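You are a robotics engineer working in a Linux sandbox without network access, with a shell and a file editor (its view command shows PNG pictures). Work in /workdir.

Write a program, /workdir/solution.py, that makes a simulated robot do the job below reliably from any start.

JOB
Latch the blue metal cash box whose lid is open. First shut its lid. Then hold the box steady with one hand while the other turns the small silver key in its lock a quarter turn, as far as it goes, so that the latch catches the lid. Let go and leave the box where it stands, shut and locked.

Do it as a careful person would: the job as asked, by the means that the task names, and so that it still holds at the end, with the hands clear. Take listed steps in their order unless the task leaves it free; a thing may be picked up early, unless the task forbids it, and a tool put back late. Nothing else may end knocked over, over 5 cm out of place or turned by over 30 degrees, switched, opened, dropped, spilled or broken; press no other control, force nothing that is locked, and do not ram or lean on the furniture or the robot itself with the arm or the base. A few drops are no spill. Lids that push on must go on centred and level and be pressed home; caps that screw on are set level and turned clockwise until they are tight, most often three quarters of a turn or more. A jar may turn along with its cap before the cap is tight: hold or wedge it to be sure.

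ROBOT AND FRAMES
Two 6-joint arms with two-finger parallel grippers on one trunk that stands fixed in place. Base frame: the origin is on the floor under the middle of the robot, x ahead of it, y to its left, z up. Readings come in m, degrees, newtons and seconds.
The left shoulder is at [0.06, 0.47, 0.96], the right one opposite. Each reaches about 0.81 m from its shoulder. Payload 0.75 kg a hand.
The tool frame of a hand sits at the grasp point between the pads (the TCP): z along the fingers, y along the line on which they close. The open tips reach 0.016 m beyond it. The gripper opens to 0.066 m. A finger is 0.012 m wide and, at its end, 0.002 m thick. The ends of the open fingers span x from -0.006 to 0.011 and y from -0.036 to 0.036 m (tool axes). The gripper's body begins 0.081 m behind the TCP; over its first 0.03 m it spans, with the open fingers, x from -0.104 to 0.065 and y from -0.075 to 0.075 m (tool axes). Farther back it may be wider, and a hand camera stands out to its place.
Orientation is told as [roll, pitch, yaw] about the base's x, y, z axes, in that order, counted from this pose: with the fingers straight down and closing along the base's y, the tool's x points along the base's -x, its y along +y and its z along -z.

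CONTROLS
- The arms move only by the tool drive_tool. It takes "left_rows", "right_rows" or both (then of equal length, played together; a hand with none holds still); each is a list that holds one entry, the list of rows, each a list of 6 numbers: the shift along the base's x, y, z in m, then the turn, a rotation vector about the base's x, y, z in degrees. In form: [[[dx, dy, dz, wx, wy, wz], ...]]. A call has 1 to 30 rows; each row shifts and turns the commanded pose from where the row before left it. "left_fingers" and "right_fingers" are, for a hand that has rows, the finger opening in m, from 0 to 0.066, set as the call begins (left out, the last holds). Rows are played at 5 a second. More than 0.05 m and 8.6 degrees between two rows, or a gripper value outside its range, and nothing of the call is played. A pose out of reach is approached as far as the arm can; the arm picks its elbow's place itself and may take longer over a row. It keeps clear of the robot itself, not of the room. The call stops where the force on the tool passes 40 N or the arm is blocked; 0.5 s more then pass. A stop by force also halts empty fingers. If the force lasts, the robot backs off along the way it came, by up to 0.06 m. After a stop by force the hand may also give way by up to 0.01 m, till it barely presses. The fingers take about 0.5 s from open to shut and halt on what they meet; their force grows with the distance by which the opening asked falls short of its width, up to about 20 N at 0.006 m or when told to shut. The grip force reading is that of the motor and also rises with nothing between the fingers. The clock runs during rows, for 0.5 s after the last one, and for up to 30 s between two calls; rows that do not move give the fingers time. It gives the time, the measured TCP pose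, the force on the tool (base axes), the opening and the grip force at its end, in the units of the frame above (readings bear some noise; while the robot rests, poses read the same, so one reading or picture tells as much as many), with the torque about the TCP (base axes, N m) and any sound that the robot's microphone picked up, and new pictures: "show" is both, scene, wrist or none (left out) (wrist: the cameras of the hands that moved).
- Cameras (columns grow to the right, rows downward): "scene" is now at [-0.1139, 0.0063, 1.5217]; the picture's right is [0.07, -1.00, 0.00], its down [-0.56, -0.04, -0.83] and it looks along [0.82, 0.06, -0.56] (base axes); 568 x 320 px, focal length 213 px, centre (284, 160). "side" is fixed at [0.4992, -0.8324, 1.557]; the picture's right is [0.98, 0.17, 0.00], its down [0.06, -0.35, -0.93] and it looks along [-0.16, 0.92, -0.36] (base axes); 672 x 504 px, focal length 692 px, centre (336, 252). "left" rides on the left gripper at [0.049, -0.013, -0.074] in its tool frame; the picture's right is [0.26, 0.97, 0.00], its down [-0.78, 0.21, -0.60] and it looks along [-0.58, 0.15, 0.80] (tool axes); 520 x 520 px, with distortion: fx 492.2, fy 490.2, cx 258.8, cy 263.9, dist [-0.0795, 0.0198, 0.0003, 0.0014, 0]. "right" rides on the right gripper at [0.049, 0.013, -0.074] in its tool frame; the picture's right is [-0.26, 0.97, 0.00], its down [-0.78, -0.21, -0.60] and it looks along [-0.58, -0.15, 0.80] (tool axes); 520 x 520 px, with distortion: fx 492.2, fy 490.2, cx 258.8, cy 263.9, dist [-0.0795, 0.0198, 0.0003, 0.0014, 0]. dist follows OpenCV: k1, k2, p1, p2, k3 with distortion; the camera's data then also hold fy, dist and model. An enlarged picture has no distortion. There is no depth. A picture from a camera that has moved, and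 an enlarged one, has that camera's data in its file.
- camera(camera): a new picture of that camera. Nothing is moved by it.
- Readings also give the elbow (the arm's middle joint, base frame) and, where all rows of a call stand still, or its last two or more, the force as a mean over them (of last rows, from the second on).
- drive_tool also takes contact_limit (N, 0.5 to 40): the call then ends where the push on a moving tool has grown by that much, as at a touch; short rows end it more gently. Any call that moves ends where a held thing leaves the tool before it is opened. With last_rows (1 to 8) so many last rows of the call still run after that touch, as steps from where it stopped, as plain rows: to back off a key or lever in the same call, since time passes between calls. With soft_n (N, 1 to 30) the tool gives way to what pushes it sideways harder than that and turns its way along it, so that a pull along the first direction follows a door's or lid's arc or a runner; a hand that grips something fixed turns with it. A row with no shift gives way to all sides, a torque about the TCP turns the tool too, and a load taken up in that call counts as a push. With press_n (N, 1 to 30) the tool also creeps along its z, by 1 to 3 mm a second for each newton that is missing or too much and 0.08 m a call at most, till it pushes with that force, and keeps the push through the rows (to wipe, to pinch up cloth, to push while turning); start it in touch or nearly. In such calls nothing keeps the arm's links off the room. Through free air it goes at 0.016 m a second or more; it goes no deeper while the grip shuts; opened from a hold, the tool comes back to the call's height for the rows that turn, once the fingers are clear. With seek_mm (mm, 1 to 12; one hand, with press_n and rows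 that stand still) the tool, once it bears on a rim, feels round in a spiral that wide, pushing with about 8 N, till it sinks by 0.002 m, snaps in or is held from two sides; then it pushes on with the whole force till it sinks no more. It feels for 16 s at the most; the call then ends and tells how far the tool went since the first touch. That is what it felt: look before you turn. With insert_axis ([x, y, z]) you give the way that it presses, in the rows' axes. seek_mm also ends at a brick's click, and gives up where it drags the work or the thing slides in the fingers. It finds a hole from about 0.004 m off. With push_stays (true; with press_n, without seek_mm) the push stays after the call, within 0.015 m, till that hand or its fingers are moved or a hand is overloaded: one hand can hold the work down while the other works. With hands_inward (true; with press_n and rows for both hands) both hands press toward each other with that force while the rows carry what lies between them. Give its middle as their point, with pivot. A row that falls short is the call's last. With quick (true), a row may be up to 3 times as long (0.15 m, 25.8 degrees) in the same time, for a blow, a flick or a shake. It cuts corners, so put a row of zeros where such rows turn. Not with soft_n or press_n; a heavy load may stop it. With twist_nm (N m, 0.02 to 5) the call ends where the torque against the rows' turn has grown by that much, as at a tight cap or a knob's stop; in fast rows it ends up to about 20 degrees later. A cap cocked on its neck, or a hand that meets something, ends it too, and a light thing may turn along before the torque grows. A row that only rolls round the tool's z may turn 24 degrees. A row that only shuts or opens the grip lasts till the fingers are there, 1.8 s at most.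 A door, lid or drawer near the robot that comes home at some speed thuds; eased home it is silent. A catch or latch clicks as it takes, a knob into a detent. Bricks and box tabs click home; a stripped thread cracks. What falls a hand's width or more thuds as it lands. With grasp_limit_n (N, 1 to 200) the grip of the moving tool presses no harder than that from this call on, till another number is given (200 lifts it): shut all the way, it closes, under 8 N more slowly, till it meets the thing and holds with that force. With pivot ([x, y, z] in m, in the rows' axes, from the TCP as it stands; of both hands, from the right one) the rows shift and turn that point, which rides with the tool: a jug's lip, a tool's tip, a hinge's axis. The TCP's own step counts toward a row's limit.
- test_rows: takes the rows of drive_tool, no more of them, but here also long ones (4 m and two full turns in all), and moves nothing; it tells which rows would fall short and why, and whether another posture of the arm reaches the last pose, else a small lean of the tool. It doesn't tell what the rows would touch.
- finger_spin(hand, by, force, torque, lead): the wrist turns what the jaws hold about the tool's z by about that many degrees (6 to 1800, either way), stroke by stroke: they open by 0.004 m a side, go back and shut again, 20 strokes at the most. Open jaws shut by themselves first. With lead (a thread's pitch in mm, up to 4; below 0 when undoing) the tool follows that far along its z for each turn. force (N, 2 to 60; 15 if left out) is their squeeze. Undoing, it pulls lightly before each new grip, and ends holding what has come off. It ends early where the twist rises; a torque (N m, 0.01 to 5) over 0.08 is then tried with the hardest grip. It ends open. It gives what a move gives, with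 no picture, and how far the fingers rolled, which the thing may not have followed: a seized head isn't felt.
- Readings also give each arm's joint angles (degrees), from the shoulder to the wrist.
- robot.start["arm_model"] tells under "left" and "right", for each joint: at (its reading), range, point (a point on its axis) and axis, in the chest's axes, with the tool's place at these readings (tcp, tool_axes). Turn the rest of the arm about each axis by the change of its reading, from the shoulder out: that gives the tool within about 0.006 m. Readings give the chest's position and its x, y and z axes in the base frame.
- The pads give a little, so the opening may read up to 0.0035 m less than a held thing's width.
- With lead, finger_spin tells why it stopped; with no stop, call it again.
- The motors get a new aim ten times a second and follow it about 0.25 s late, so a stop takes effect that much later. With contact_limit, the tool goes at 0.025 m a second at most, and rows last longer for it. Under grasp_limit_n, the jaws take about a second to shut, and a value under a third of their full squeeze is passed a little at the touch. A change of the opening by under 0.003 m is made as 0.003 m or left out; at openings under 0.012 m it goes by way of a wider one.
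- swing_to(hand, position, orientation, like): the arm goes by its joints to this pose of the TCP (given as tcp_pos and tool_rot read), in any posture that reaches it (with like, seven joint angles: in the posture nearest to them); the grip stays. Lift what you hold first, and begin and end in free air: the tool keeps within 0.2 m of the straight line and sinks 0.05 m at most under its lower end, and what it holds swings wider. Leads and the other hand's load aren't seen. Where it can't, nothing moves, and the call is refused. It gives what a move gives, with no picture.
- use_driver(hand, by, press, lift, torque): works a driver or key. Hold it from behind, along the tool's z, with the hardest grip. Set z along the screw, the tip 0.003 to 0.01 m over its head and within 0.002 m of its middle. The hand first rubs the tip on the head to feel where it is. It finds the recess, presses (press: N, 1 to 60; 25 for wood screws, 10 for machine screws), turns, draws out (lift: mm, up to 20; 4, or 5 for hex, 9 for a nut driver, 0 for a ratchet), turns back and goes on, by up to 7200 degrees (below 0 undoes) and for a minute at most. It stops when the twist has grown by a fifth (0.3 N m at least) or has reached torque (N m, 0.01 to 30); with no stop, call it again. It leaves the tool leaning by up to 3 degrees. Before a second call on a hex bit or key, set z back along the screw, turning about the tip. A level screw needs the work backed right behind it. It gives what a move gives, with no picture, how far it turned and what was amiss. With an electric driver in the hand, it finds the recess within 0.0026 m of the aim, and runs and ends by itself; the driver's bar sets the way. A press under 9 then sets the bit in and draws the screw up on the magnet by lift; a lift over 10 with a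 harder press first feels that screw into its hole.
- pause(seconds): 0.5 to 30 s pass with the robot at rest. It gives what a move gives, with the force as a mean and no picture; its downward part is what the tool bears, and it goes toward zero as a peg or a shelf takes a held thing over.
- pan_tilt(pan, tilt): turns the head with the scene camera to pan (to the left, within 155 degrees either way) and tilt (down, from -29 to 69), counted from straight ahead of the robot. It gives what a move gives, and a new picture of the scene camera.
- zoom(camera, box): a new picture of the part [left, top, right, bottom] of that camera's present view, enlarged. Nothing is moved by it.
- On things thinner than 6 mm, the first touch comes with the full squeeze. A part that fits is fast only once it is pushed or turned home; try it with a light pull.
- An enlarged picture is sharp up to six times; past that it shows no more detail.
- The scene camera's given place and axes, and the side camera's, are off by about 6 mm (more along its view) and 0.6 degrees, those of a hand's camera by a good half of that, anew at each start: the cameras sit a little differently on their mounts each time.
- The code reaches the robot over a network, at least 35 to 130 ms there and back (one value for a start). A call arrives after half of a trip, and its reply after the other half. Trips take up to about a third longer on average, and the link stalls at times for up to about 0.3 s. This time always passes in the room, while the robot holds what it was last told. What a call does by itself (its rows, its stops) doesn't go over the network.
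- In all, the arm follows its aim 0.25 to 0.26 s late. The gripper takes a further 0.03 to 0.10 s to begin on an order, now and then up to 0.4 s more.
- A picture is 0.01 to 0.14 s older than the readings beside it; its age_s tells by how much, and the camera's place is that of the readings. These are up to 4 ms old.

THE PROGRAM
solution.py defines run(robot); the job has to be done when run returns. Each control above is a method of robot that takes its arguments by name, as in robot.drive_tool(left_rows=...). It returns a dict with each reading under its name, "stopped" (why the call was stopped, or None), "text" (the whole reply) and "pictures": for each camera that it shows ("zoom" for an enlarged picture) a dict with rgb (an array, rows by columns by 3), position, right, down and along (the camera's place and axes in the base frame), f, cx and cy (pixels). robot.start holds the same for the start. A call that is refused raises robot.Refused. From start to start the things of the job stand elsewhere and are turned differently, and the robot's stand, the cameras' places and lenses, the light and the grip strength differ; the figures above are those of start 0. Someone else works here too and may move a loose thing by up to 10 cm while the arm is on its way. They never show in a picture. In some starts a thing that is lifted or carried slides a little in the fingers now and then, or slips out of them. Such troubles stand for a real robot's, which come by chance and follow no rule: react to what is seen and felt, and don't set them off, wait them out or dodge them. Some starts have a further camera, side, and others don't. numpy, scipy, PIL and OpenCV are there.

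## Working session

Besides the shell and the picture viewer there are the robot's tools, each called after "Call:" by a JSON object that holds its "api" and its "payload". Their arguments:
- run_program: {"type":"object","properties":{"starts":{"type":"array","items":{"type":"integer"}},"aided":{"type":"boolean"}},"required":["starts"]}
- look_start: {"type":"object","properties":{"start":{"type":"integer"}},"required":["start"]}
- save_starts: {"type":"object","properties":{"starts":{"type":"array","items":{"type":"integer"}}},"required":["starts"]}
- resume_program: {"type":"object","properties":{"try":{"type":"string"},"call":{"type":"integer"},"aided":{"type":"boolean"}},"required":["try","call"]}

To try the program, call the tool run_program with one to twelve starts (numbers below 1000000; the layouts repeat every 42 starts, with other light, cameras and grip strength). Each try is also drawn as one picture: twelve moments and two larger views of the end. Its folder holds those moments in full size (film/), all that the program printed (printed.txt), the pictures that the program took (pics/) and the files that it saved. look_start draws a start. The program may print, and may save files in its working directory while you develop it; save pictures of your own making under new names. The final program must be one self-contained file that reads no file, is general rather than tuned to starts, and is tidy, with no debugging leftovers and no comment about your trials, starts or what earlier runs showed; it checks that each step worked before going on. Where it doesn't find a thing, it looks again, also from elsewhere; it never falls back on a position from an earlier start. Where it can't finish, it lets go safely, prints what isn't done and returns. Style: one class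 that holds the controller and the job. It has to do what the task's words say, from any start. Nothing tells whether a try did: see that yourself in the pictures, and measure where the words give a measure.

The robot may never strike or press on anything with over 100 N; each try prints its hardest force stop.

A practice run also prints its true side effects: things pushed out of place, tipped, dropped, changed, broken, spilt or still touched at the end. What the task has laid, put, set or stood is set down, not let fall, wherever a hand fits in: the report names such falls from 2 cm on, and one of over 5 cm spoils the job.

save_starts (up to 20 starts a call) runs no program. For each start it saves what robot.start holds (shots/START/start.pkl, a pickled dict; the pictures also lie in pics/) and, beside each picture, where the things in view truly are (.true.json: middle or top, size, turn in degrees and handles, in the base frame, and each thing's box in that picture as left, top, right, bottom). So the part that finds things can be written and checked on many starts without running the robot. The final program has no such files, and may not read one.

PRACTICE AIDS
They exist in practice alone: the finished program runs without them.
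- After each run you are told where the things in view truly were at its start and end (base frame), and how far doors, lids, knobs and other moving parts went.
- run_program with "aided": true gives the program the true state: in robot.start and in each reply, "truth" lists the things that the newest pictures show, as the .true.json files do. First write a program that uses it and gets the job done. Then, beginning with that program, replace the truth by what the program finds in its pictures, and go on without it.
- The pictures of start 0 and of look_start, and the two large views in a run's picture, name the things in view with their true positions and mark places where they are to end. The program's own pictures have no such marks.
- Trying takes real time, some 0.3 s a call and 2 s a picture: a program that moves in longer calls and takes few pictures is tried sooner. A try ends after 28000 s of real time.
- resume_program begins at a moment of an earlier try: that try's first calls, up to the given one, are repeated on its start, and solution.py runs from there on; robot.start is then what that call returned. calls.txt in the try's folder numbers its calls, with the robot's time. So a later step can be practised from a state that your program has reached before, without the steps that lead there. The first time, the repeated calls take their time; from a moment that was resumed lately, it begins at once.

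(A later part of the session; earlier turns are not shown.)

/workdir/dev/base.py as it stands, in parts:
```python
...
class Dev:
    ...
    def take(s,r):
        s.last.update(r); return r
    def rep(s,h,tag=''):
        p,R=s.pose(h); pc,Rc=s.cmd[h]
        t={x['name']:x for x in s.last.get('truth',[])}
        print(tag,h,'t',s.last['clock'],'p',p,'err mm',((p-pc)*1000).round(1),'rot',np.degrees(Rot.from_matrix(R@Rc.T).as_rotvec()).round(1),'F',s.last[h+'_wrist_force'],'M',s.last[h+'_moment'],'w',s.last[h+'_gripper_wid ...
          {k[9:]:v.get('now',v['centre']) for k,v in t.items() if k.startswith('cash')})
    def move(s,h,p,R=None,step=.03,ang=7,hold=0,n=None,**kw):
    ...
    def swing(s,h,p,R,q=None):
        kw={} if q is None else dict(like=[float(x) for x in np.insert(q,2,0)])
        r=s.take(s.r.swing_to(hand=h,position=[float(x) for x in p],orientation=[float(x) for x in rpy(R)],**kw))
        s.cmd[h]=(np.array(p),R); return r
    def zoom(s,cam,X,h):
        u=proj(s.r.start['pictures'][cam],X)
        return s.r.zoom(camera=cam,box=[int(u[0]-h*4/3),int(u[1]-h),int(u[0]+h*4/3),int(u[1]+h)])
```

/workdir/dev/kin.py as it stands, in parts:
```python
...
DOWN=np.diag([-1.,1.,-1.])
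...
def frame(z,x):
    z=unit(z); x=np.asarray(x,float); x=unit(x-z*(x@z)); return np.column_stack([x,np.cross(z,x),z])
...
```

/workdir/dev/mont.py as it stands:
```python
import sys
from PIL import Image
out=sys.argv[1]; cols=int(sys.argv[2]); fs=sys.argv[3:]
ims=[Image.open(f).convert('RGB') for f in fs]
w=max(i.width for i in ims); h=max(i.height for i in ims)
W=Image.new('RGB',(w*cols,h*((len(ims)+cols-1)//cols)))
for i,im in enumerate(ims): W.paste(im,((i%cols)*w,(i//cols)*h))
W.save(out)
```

View /workdir/pics/z.png

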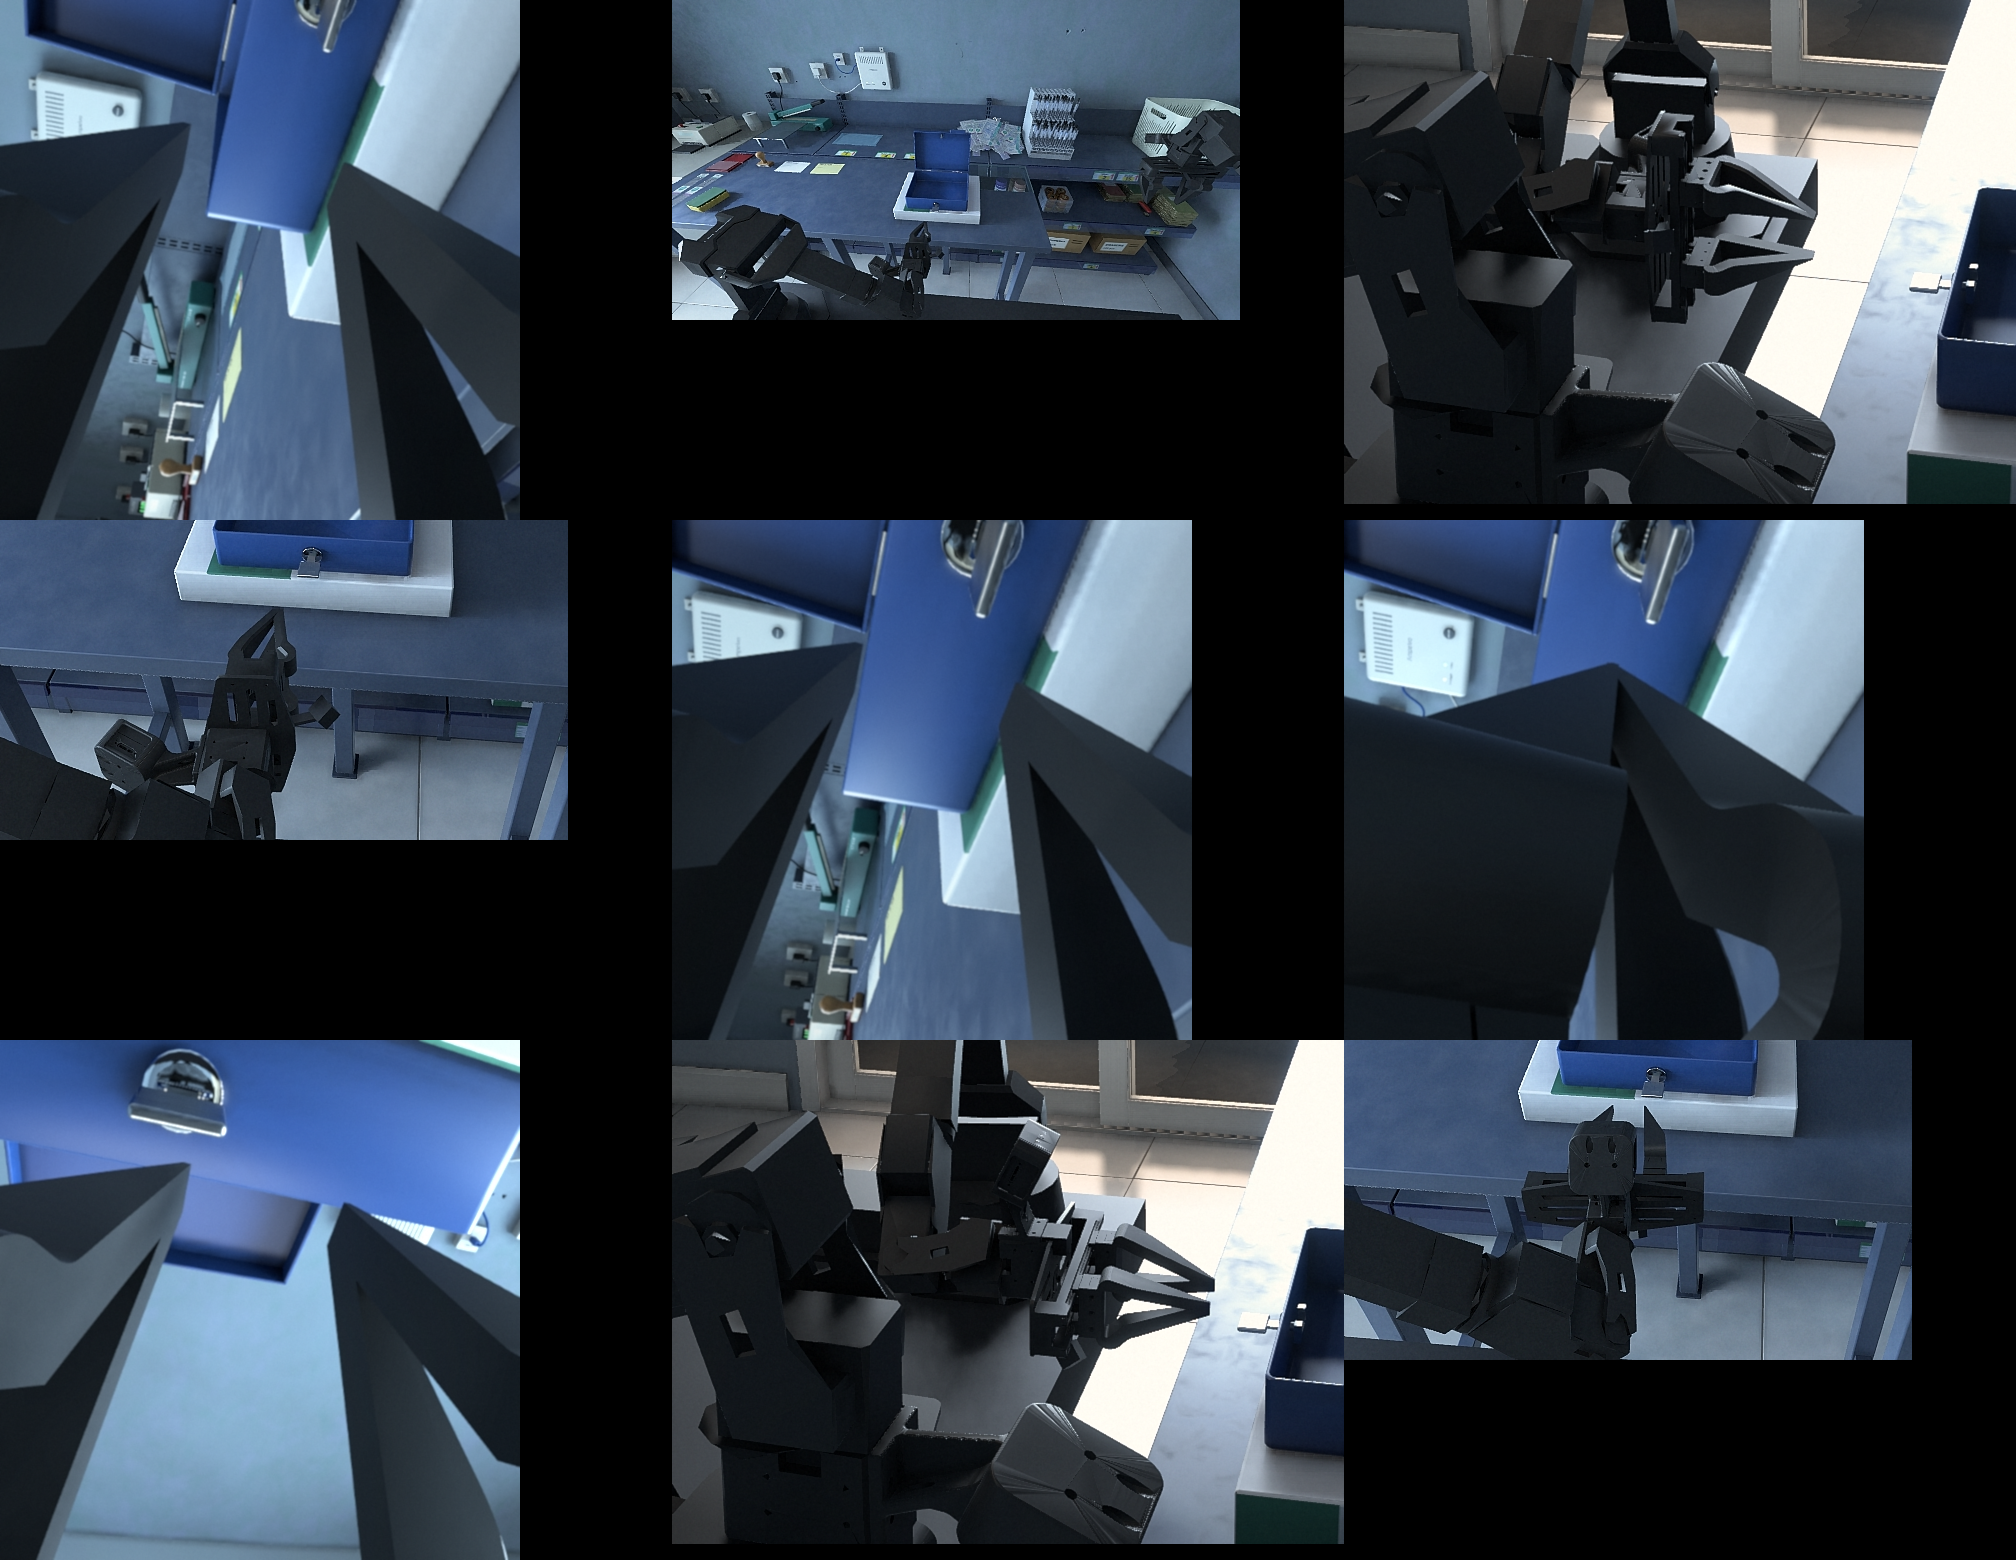

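```bash
cd /workdir/dev; cat > e2.py <<'E'
def run(robot):
    D=Dev(robot); u,v,w=np.eye(3); h='left'
    H=np.array([.537,.107,1.02])
    def pose(th,out=0,rad=.12,nn=.012):
        r=-np.cos(np.radians(th))*u+np.sin(np.radians(th))*w; n=np.sin(np.radians(th))*u+np.cos(np.radians(th))*w
        z=-v*np.cos(.2)+u*np.sin(.2)
        return H+rad*r+nn*n+(.105+out)*v-.003*z, frame(z,-r)
    p,R=pose(105,.1)
    D.swing(h,p,R,[0,22,84,-83,-65,87]); D.rep(h,'swing')
    D.move(h,p,R,show='both'); D.rep(h)
    D.move(h,*pose(105,.04),show='both'); D.rep(h)
    D.move(h,*pose(105,-.005),show='both',step=.01); D.rep(h)
    for th in range(95,44,-10):
        r=D.move(h,*pose(th,-.005),step=.008,show='wrist'); D.rep(h,str(th)); print([k for k in r if 'sound' in k])
    D.zoom('side',H+[0,0,.05],130)
    r=D.move(h,*pose(45,.05),step=.008,show='both'); D.rep(h); print(r['text'])
    D.take(robot.pause(seconds=2));D.take(robot.camera(camera='scene')); D.rep(h)
    D.zoom('side',H+[-.05,0,0],80); D.zoom('scene',H+[-.08,0,0],36)
E
cat kin.py base.py e2.py > ../solution.py
```

```text
(no output)
```

Call:
{"api": "run_program", "payload": {"starts": [0], "aided": true}}

```text
start 0: the program ran to its end; ended at 20 s after 16 calls; force stops 0; side effects: none; picture: runs/006_start0/film.png
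truly, at the start (base frame, m): cash box lid middle [0.574, 0.106, 1.092], turned to 105.0 degrees (shut 0.0, open 105.0); cash box middle [0.46, 0.107, 0.994], turned -90.0 degrees; cash box key middle [0.376, 0.111, 0.994], turned to 90.0 degrees (shut 0.0, open 90.0)
truly, at the end (base frame, m): cash box lid middle [0.574, 0.106, 1.092], turned to 105.0 degrees (shut 0.0, open 105.0); cash box middle [0.46, 0.107, 0.994], turned -90.0 degrees; cash box key middle [0.376, 0.111, 0.994], turned to 90.0 degrees (shut 0.0, open 90.0); paper ream middle [0.48, 0.107, 0.944], turned 0.0 degrees
truly, parts that move: cash box lid turns from 0 (shut) to 105 (open) degrees: 105 at the start, 105 to 105 on the way, 105 at the end; cash box key turns from 0 (shut) to 90 (open) degrees: 90 at the start, 90 to 90 on the way, 90 at the end
095 1.1189] err mm [  7.9  -0.4 -21.7] rot [ 0.6  2.8 -0.3] F [18.4, -1.6, -1.2] M [-0.07, -0.01, -0.33] w 0.066 q [8.2, 21.8, 0.0, 86.4, -85.0, -71.3, 68.8] stop None {'lid': 105.0, '': [0.46, 0.107, 0.994], 'key': 90.0}
[]
75 left t 11.7 p [0.5234 0.2099 1.1182] err mm [  6.5  -0.  -20.8] rot [ 0.7  2.4 -0. ] F [19.4, -2.4, -1.0] M [0.08, -0.01, -0.17] w 0.066 q [8.6, 17.7, 0.0, 92.8, -84.0, -70.9, 56.1] stop None {'lid': 105.0, '': [0.46, 0.107, 0.994], 'key': 90.0}
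[]
65 left t 12.9 p [0.5023 0.2096 1.1145] err mm [  5.7  -0.3 -19.3] rot [ 0.7  2.4 -0.3] F [17.8, -1.5, -1.6] M [0.0, 0.02, -0.27] w 0.066 q [9.1, 14.4, 0.0, 98.5, -83.0, -70.9, 43.7] stop None {'lid': 105.0, '': [0.46, 0.107, 0.994], 'key': 90.0}
[]
55 left t 14.2 p [0.4829 0.2099 1.1071] err mm [  5.5  -0.  -18.1] rot [ 0.7  2.3 -0.1] F [16.3, -2.3, -1.7] M [0.19, 0.0, 0.11] w 0.066 q [9.5, 11.6, 0.0, 104.2, -81.7, -70.8, 30.6] stop None {'lid': 105.0, '': [0.46, 0.107, 0.994], 'key': 90.0}
[]
45 left t 15.4 p [0.4654 0.209  1.0974] err mm [  5.4  -0.9 -15.9] rot [ 0.7  1.9 -0.1] F [17.1, -1.9, -1.7] M [0.04, -0.03, -0.27] w 0.066 q [10.1, 9.6, 0.0, 109.2, -80.3, -70.8, 17.0] stop None {'lid': 105.0, '': [0.46, 0.107, 0.994], 'key': 90.0}
[]
 left t 17.5 p [0.4657 0.2643 1.0989] err mm [  5.7  -0.6 -14.4] rot [0.4 1.6 0.1] F [16.4, -2.5, -3.2] M [0.12, 0.02, 0.5] w 0.066 q [1.6, 8.6, 0.0, 110.6, -84.1, -78.2, 17.3] stop None {'lid': 105.0, '': [0.46, 0.107, 0.994], 'key': 90.0}
clock: 17.5
left_tcp_pos: [0.4657, 0.2643, 1.0989]
left_tool_rot: [89.0, -47.1, -167.7]
left_wrist_force: [16.4, -2.5, -3.2]
left_moment: [0.12, 0.02, 0.5]
left_gripper_width: 0.066
left_grip_force: 0.2
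left_joint angles: [1.6, 8.6, 0.0, 110.6, -84.1, -78.2, 17.3]
left_elbow: [0.1642, 0.467, 1.248]
right_tcp_pos: [0.3007, -0.4696, 1.1587]
right_tool_rot: [0.2, 0.3, -0.1]
right_wrist_force: [-0.8, 0.1, -0.3]
right_moment: [-0.02, -0.1, 0.02]
right_gripper_width: 0.066
right_grip_force: 0.1
right_joint angles: [-0.1, -19.2, 0.0, 90.6, 0.2, 109.0, 0.0]
right_elbow: [0.0179, -0.47, 1.263]
left joints allow a turn about the tool's z of: [190.0, -150.0]
chest position: [-0.0001, -0.0, 0.96]
chest axes: [[1.0, 0.0, 0.0], [0.0, 1.0, 0.0], [0.0, 0.0, 1.0]]
head pan, tilt: [3.9, 34.2]
 left t 20.1 p [0.4651 0.2646 1.0989] err mm [  5.1  -0.3 -14.4] rot [0.4 1.6 0.1] F [13.3, -1.8, -2.9] M [0.11, -0.04, 0.41] w 0.066 q [1.5, 8.5, 0.0, 110.7, -84.1, -78.2, 17.3] stop None {'lid': 105.0, '': [0.46, 0.107, 0.994], 'key': 90.0}
```

```bash
cd /workdir; head -7 runs/006_start0/printed.txt | cut -c1-200; cd runs/006_start0/pics; ls *.png | tr '\n' ' '; python3 /workdir/dev/mont.py /workdir/pics/z.png 3 $(ls *.png | grep -v ^000 | grep -v scene| sed -n '1,4p;9,10p')
```

```text
swing left t 4.5 p [0.58   0.3139 1.1266] err mm [ 0.9 -1.  -6.2] rot [0.1 0.6 0.5] F [-11.0, -2.0, 0.9] M [-0.03, -0.02, 0.52] w 0.066 q [-4.7, 27.0, 0.0, 77.0, -88.5, -83.0, 91.2] stop None {'lid': 
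 left t 5.4 p [0.5794 0.314  1.1249] err mm [ 0.3 -0.9 -7.9] rot [0.3 1.1 0.1] F [-18.6, -3.3, -2.2] M [-0.04, 0.0, 0.5] w 0.066 q [-4.7, 27.2, 0.0, 76.9, -88.9, -83.2, 91.6] stop None {'lid': 105.0, 
 left t 6.4 p [0.5795 0.2559 1.1217] err mm [  0.4   1.  -11.1] rot [ 0.7  1.3 -0.3] F [2.9, 0.4, 2.5] M [0.1, 0.01, -0.44] w 0.066 q [2.1, 27.3, 0.0, 77.0, -87.6, -76.9, 91.4] stop None {'lid': 105.0
 left t 8.0 p [0.5784 0.2108 1.1237] err mm [-0.7  0.9 -9.1] rot [ 0.8  1.  -0.2] F [-19.0, 3.7, -2.0] M [0.07, -0.09, -0.47] w 0.066 q [7.5, 27.6, 0.0, 76.0, -86.5, -71.5, 91.5] stop None {'lid': 105
95 left t 9.2 p [0.5673 0.2095 1.1139] err mm [  8.5  -0.4 -24.6] rot [ 0.7  2.7 -0.2] F [21.5, -1.7, -1.0] M [0.07, -0.03, -0.26] w 0.066 q [7.8, 26.1, 0.0, 80.4, -85.7, -71.4, 80.4] stop None {'lid'
[]
85 left t 10.5 p [0.5458 0.2095 1.1189] err mm [  7.9  -0.4 -21.7] rot [ 0.6  2.8 -0.3] F [18.4, -1.6, -1.2] M [-0.07, -0.01, -0.33] w 0.066 q [8.2, 21.8, 0.0, 86.4, -85.0, -71.3, 68.8] stop None {'li
000_left.png 000_right.png 000_scene.png 000_side.png 002_left.png 002_scene.png 003_left.png 003_scene.png 004_left.png 004_scene.png 005_left.png 006_left.png 007_left.png 008_left.png 009_left.png 011_left.png 012_zoom.png 013_left.png 013_scene.png 015_scene.png 016_zoom.png 017_zoom.png 
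```

View /workdir/pics/z.png

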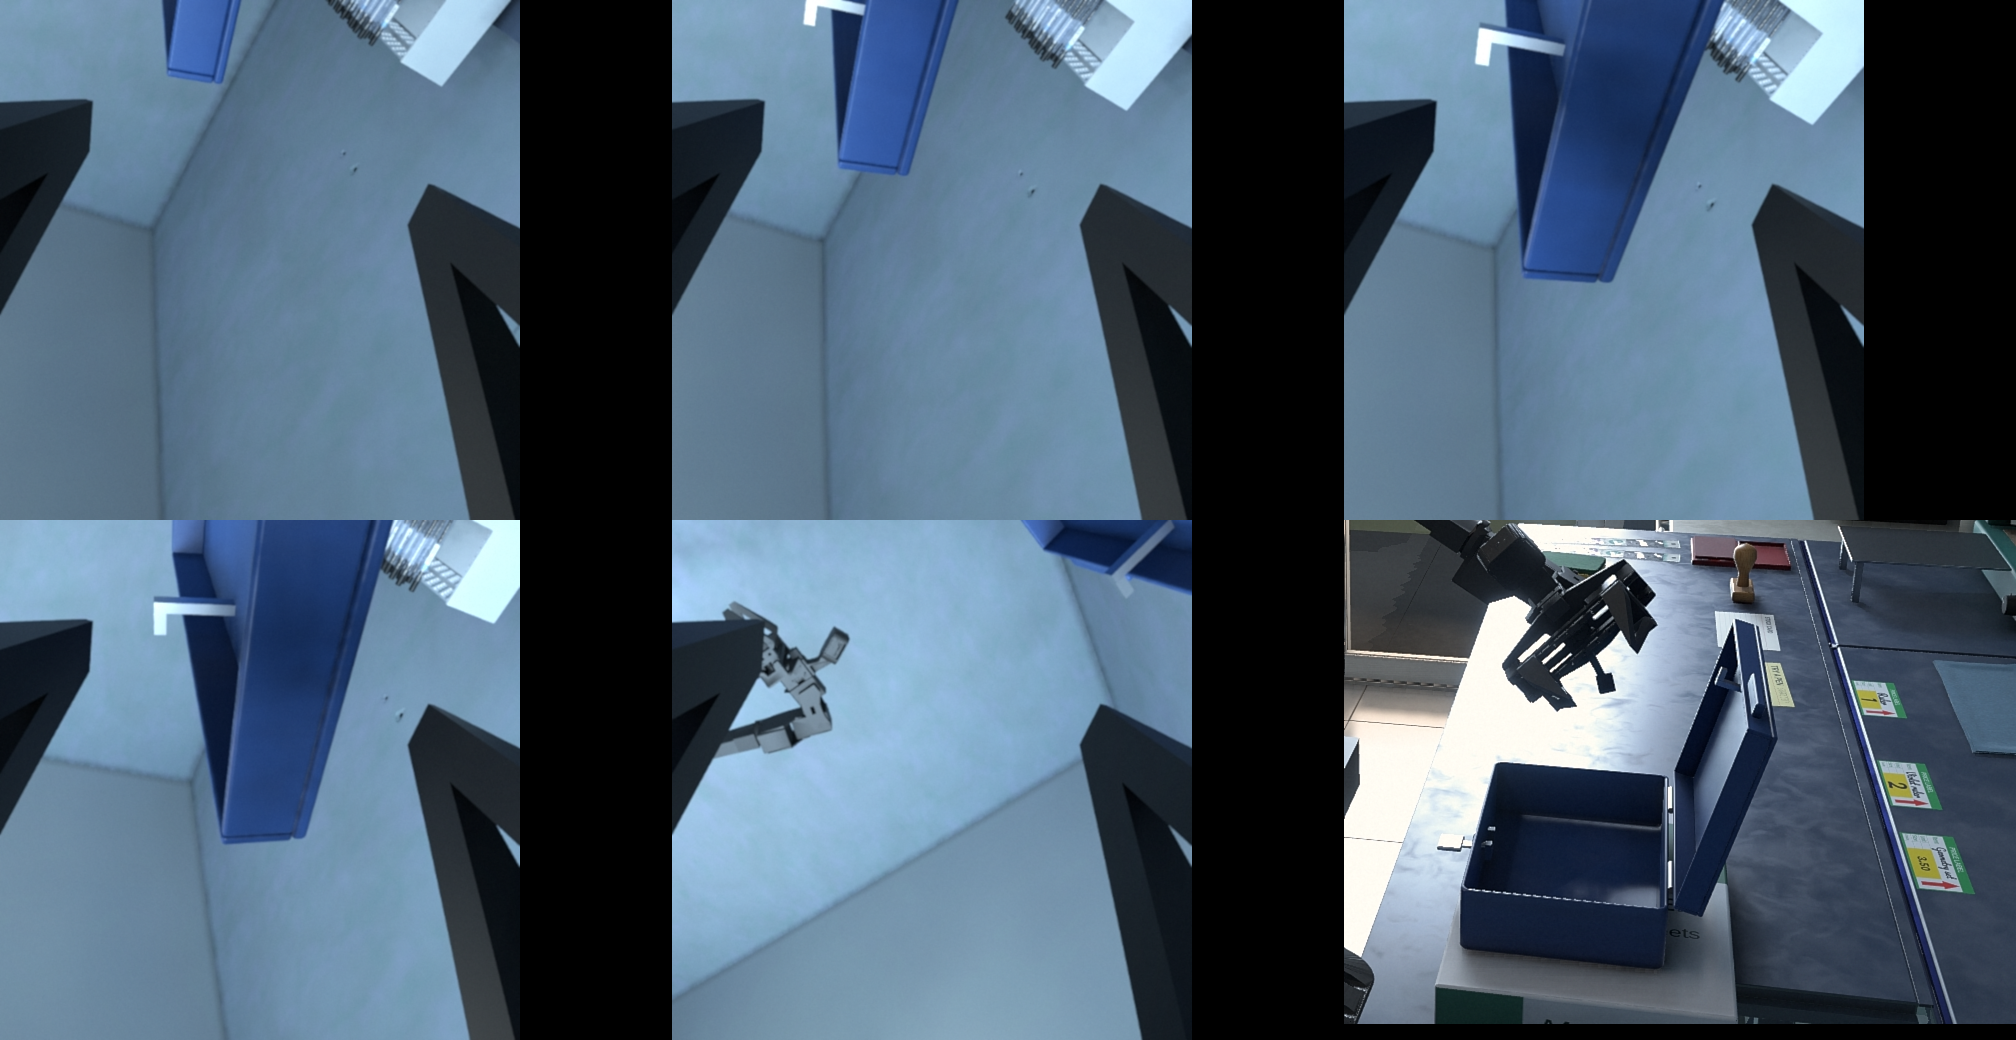

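```bash
cd /workdir/dev; cat > ld.py <<'E'
import json,numpy as np,cv2
def load(f):
    d=json.load(open(f.replace('.png','.json')))
    for k in('position','right','down','along','dist'):
        if k in d: d[k]=np.array(d[k],float)
    d['rgb']=cv2.imread(f)[:,:,::-1].copy()
    return d
E
python3 - <<'E'
import sys; sys.path.insert(0,'/workdir/dev')
from ld import *
def grid(f,x0,y0,x1,y1,k,out):
    im=cv2.imread(f)[y0:y1,x0:x1]; im=(255*(im/255.)**.7).astype(np.uint8)
    im=cv2.resize(im,None,fx=k,fy=k,interpolation=cv2.INTER_CUBIC)
    for x in range((x0//20+1)*20,x1,20):
        cv2.line(im,(int((x-x0)*k),0),(int((x-x0)*k),8),(0,255,255)); cv2.putText(im,str(x),(int((x-x0)*k)-10,20),0,.35,(0,0,255))
    for y in range((y0//20+1)*20,y1,20):
        cv2.line(im,(0,int((y-y0)*k)),(8,int((y-y0)*k)),(0,255,255)); cv2.putText(im,str(y),(10,int((y-y0)*k)+4),0,.35,(0,0,255))
    return im
fs=['runs/005_start0/pics/025_left.png','runs/005_start0/pics/028_left.png','runs/006_start0/pics/005_left.png','runs/004_start0/pics/001_zoom.png','shots/11/pics/000_scene.png','shots/3/pics/000_scene.png']
rows=[]
for f in fs:
    im=cv2.imread('/workdir/'+f); x=cv2.GaussianBlur(im.astype(np.float32),(0,0),1)
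    B,G,R=x[...,0],x[...,1],x[...,2]
    f1=np.log((B+8)/(R+8)); f2=np.log((B+8)/(G+8))
    o=[im]+[cv2.applyColorMap(np.clip(q*255,0,255).astype(np.uint8),cv2.COLORMAP_TURBO) for q in(f1/1.6,f2/1.0)]
    o=[cv2.resize(a,(330,330 if im.shape[0]==520 else 186),interpolation=cv2.INTER_AREA) for a in o]
    rows.append(np.hstack(o))
a=np.vstack(rows[:3]); b=np.vstack(rows[3:]); b=np.vstack([b,np.zeros((a.shape[0]-b.shape[0],b.shape[1],3),np.uint8)])
cv2.imwrite('/workdir/pics/z.png',np.hstack([a,b]))
E
```

```text
(no output)
```

View /workdir/pics/z.png

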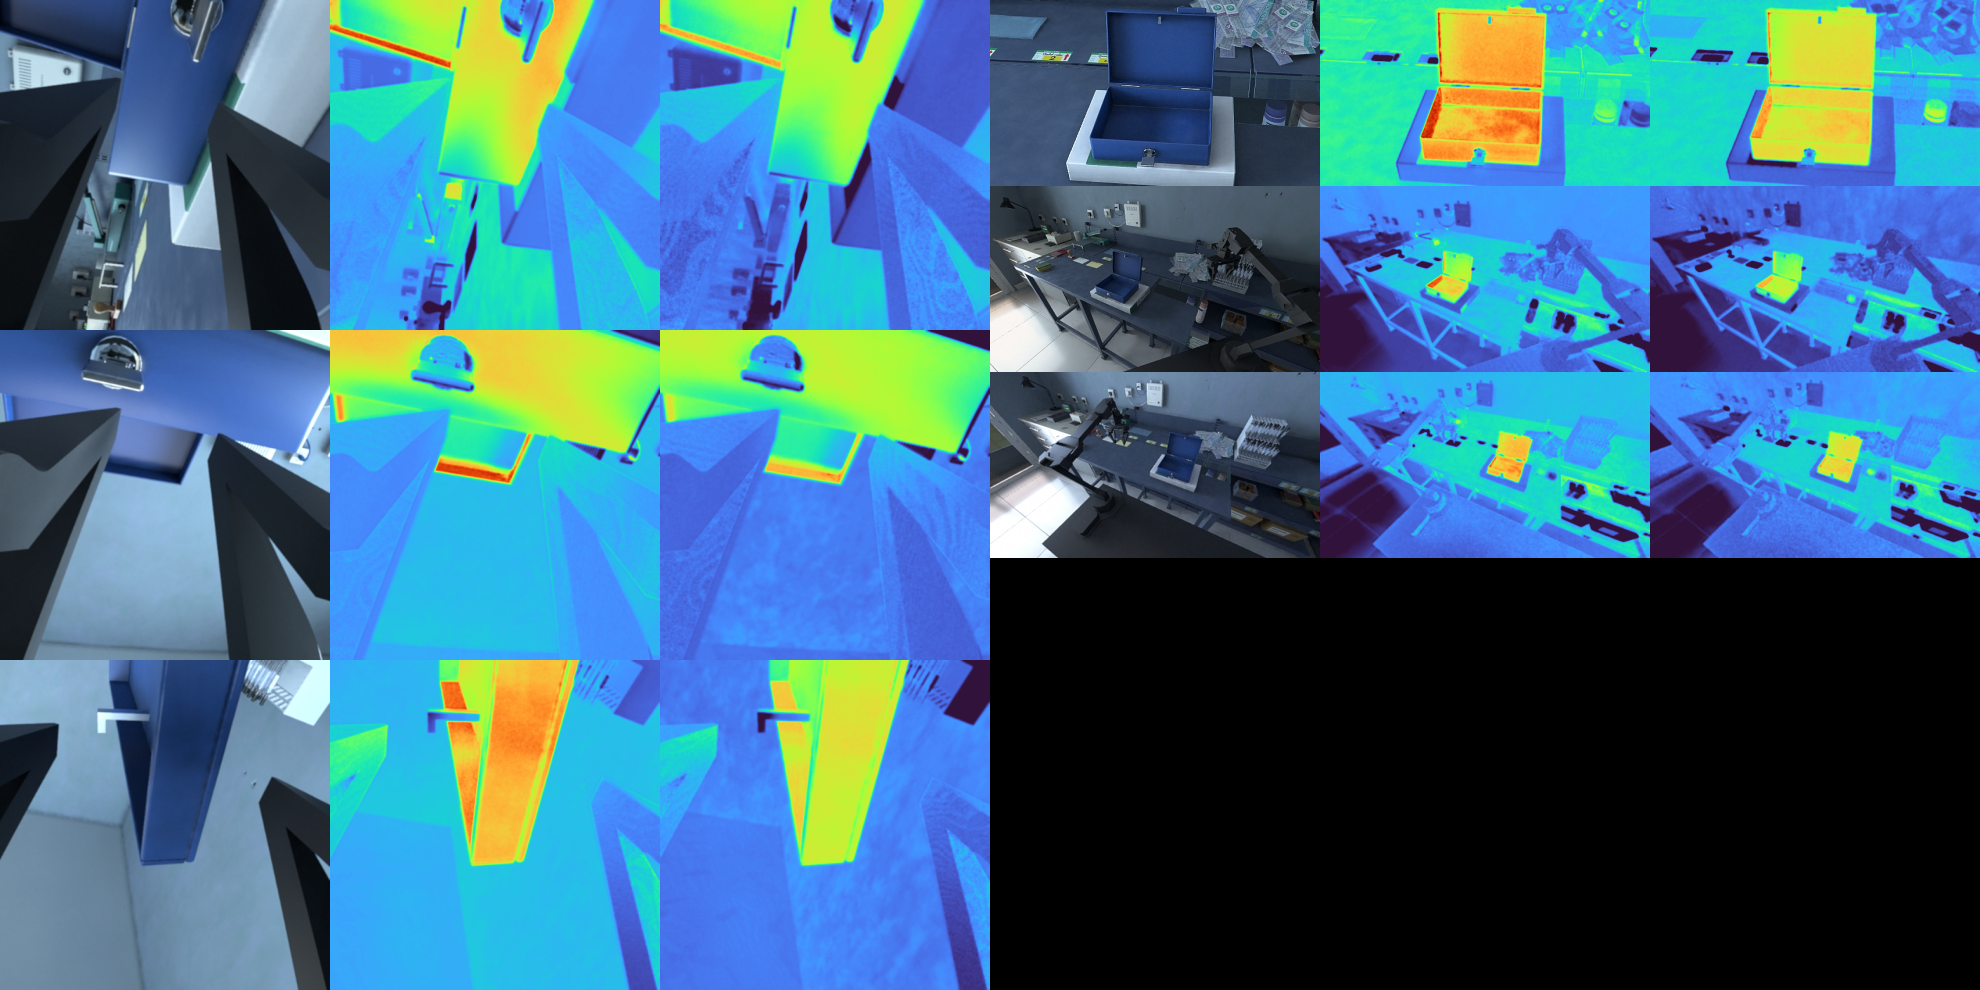

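```bash
cd /workdir; python3 - <<'E'
import sys; sys.path.insert(0,'/workdir/dev')
from ld import *
rows=[]
for h in('left','right'):
    for half in range(2):
        o=[]
        for s in range(half*5,half*5+5):
            d=load(f'shots/{s}/pics/000_{h}.png'); im=(255*(d['rgb'][:,:,::-1]/255.)**.6).astype(np.uint8)
            o.append(cv2.resize(im,(390,390),interpolation=cv2.INTER_AREA)[:270])
            print(s,h,d['f'],d['fy'],d['cx'],d['cy'],d['dist'][:2]) if half==0 and s<3 else 0
        rows.append(np.hstack(o))
cv2.imwrite('pics/z.png',np.vstack(rows))
E
```

```text
0 left 492.2 490.2 258.8 263.9 [-0.0795  0.0198]
1 left 492.2 490.2 258.8 263.9 [-0.0795  0.0198]
2 left 492.2 490.2 258.8 263.9 [-0.0795  0.0198]
0 right 492.2 490.2 258.8 263.9 [-0.0795  0.0198]
1 right 492.2 490.2 258.8 263.9 [-0.0795  0.0198]
2 right 492.2 490.2 258.8 263.9 [-0.0795  0.0198]
```

View /workdir/pics/z.png

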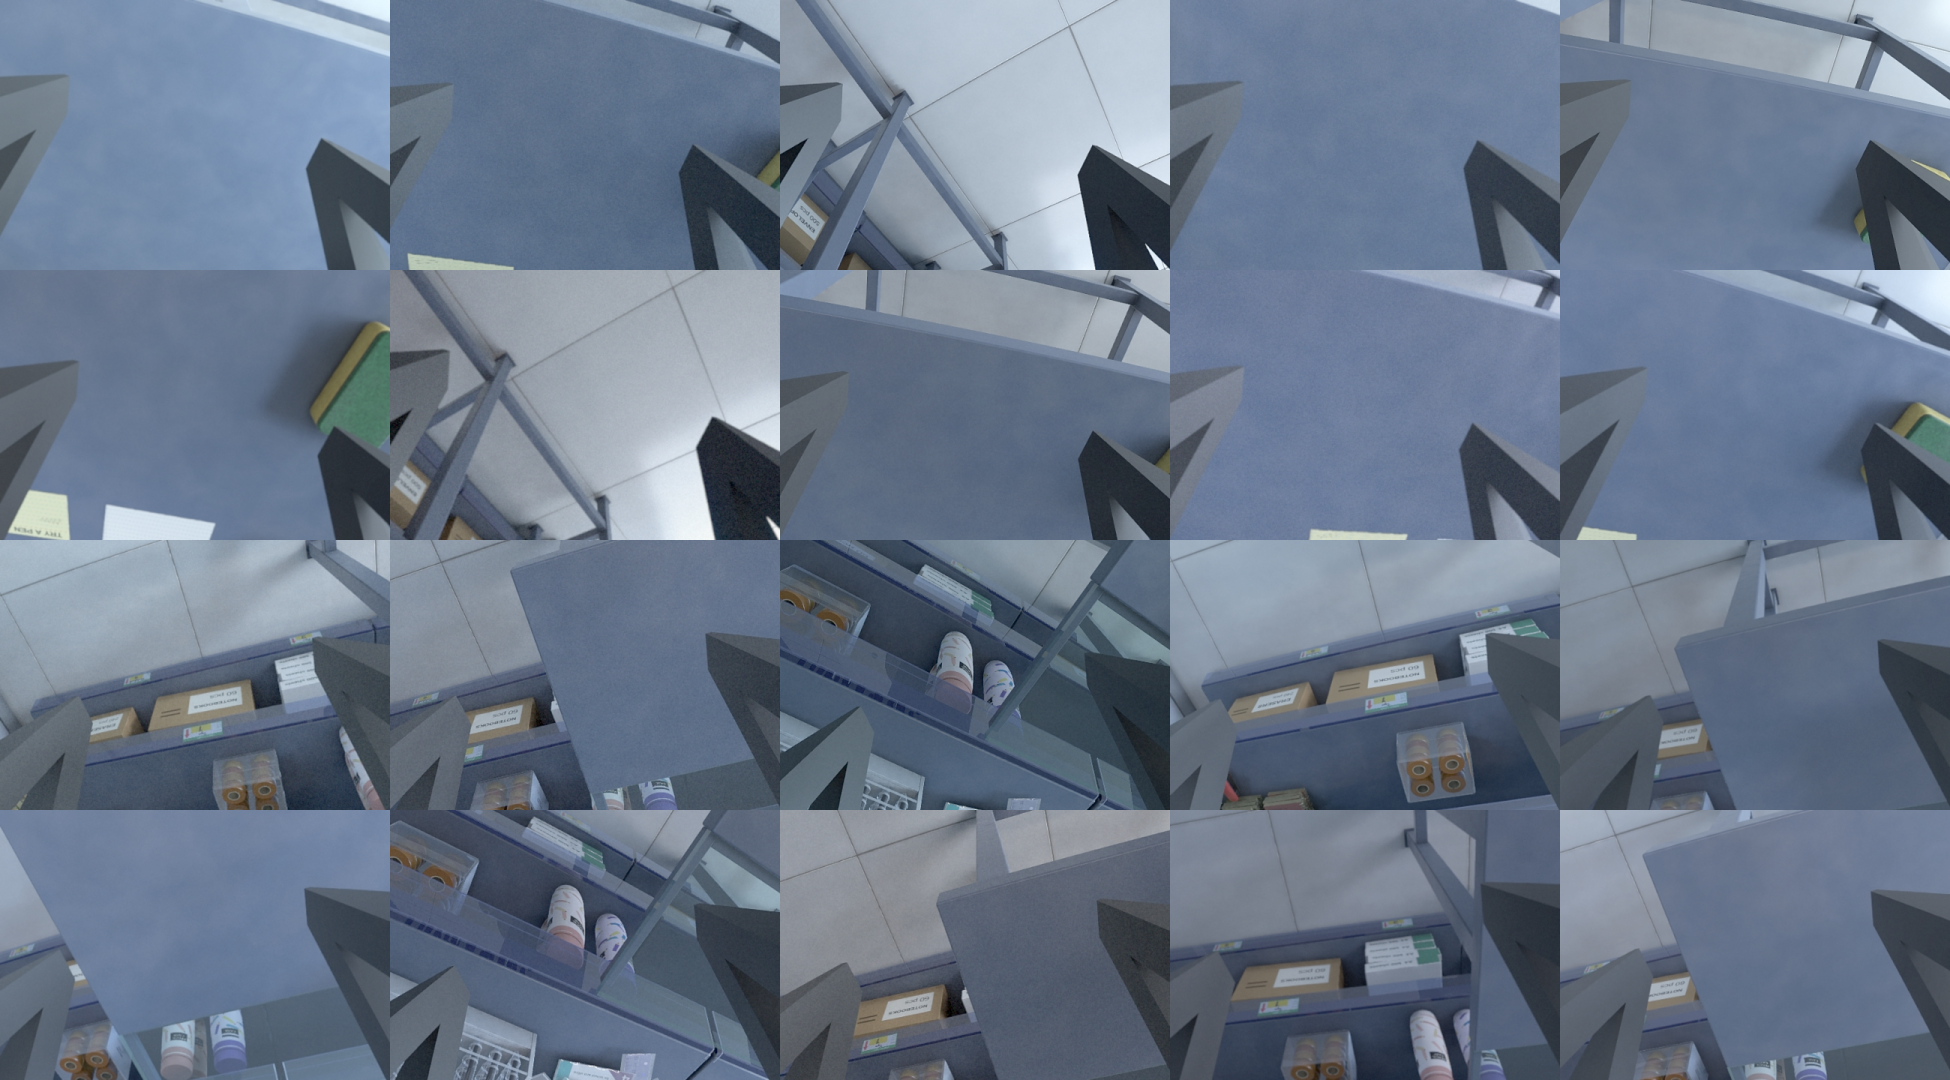

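```bash
cd /workdir/dev; cat > fing0.py <<'E'
from kin import *; from ld import *; import pickle
np.set_printoptions(precision=4,suppress=True,linewidth=200)
M={}
for h in('left','right'):
    P=[];Q=[]
    for s in range(40):
        d=pickle.load(open(f'../shots/{s}/start.pkl','rb')); p=d['pictures'][h]
        R=Rot.from_euler('xyz',d[h+'_tool_rot'],degrees=True).as_matrix()@DOWN
        P.append(R.T@(p['position']-d[h+'_tcp_pos'])); Q.append(R.T@np.column_stack([p['right'],p['down'],p['along']]))
    print(h,np.mean(P,0),np.std(P,0)); print(np.mean(Q,0).T); M[h]=(np.mean(P,0),np.mean(Q,0))
K=np.array([[492.2,0,258.8],[0,490.2,263.9],[0,0,1]]); D=np.array([-0.0795,0.0198,0.0003,0.0014,0])
def bp(h,px,y):
    n=cv2.undistortPoints(np.array([[px]],float),K,D)[0,0]; d=M[h][1]@[*n,1]; c=M[h][0]; return c+d*(y-c[1])/d[1]
for px in [(430,185),(408,225),(470,520),(453,265),(510,510)]: print(px,bp('left',px,.033))
for px in [(92,100),(90,140),(0,315),(48,173),(0,255)]: print(px,bp('left',px,-.033))
for px in [(344,163),(328,205),(365,520),(358,245)]: print(px,bp('left',px,.015))
for px in [(189,123),(185,163),(50,520),(162,198)]: print(px,bp('left',px,-.015))
a=cv2.imread('../shots/0/pics/000_left.png'); b=cv2.imread('../runs/005_start0/pics/028_left.png')
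o=np.hstack([a,b]); o=(255*(o/255.)**.6).astype(np.uint8); cv2.imwrite('../pics/z.png',cv2.resize(o,None,fx=1.5,fy=1.5))
E
python3 fing0.py
```

```text
left [ 0.0486 -0.0128 -0.0739] [0.0005 0.0004 0.0003]
[[ 0.2562  0.9666  0.0001]
 [-0.7756  0.2056 -0.5968]
 [-0.5768  0.1528  0.8024]]
right [ 0.0485  0.0128 -0.0745] [0.0005 0.0005 0.0002]
[[-0.2557  0.9668 -0.0002]
 [-0.7758 -0.2053 -0.5966]
 [-0.5768 -0.1524  0.8025]]
(430, 185) [0.0126 0.033  0.0159]
(408, 225) [0.0022 0.033  0.0164]
(470, 520) [-0.0099  0.033  -0.0421]
(453, 265) [ 0.008   0.033  -0.0057]
(510, 510) [-0.0017  0.033  -0.0447]
(92, 100) [ 0.0164 -0.033   0.0068]
(90, 140) [ 0.0088 -0.033   0.0075]
(0, 315) [ 0.0021 -0.033  -0.0308]
(48, 173) [ 0.0131 -0.033  -0.014 ]
(0, 255) [ 0.0105 -0.033  -0.0297]
(344, 163) [0.0114 0.015  0.0187]
(328, 205) [0.0015 0.015  0.0182]
(365, 520) [-0.0061  0.015  -0.0456]
(358, 245) [ 0.0081  0.015  -0.0064]
(189, 123) [ 0.0299 -0.015  -0.027 ]
(185, 163) [ 0.0208 -0.015  -0.0173]
(50, 520) [ 0.0336 -0.015  -0.0674]
(162, 198) [ 0.0314 -0.015  -0.0449]
```

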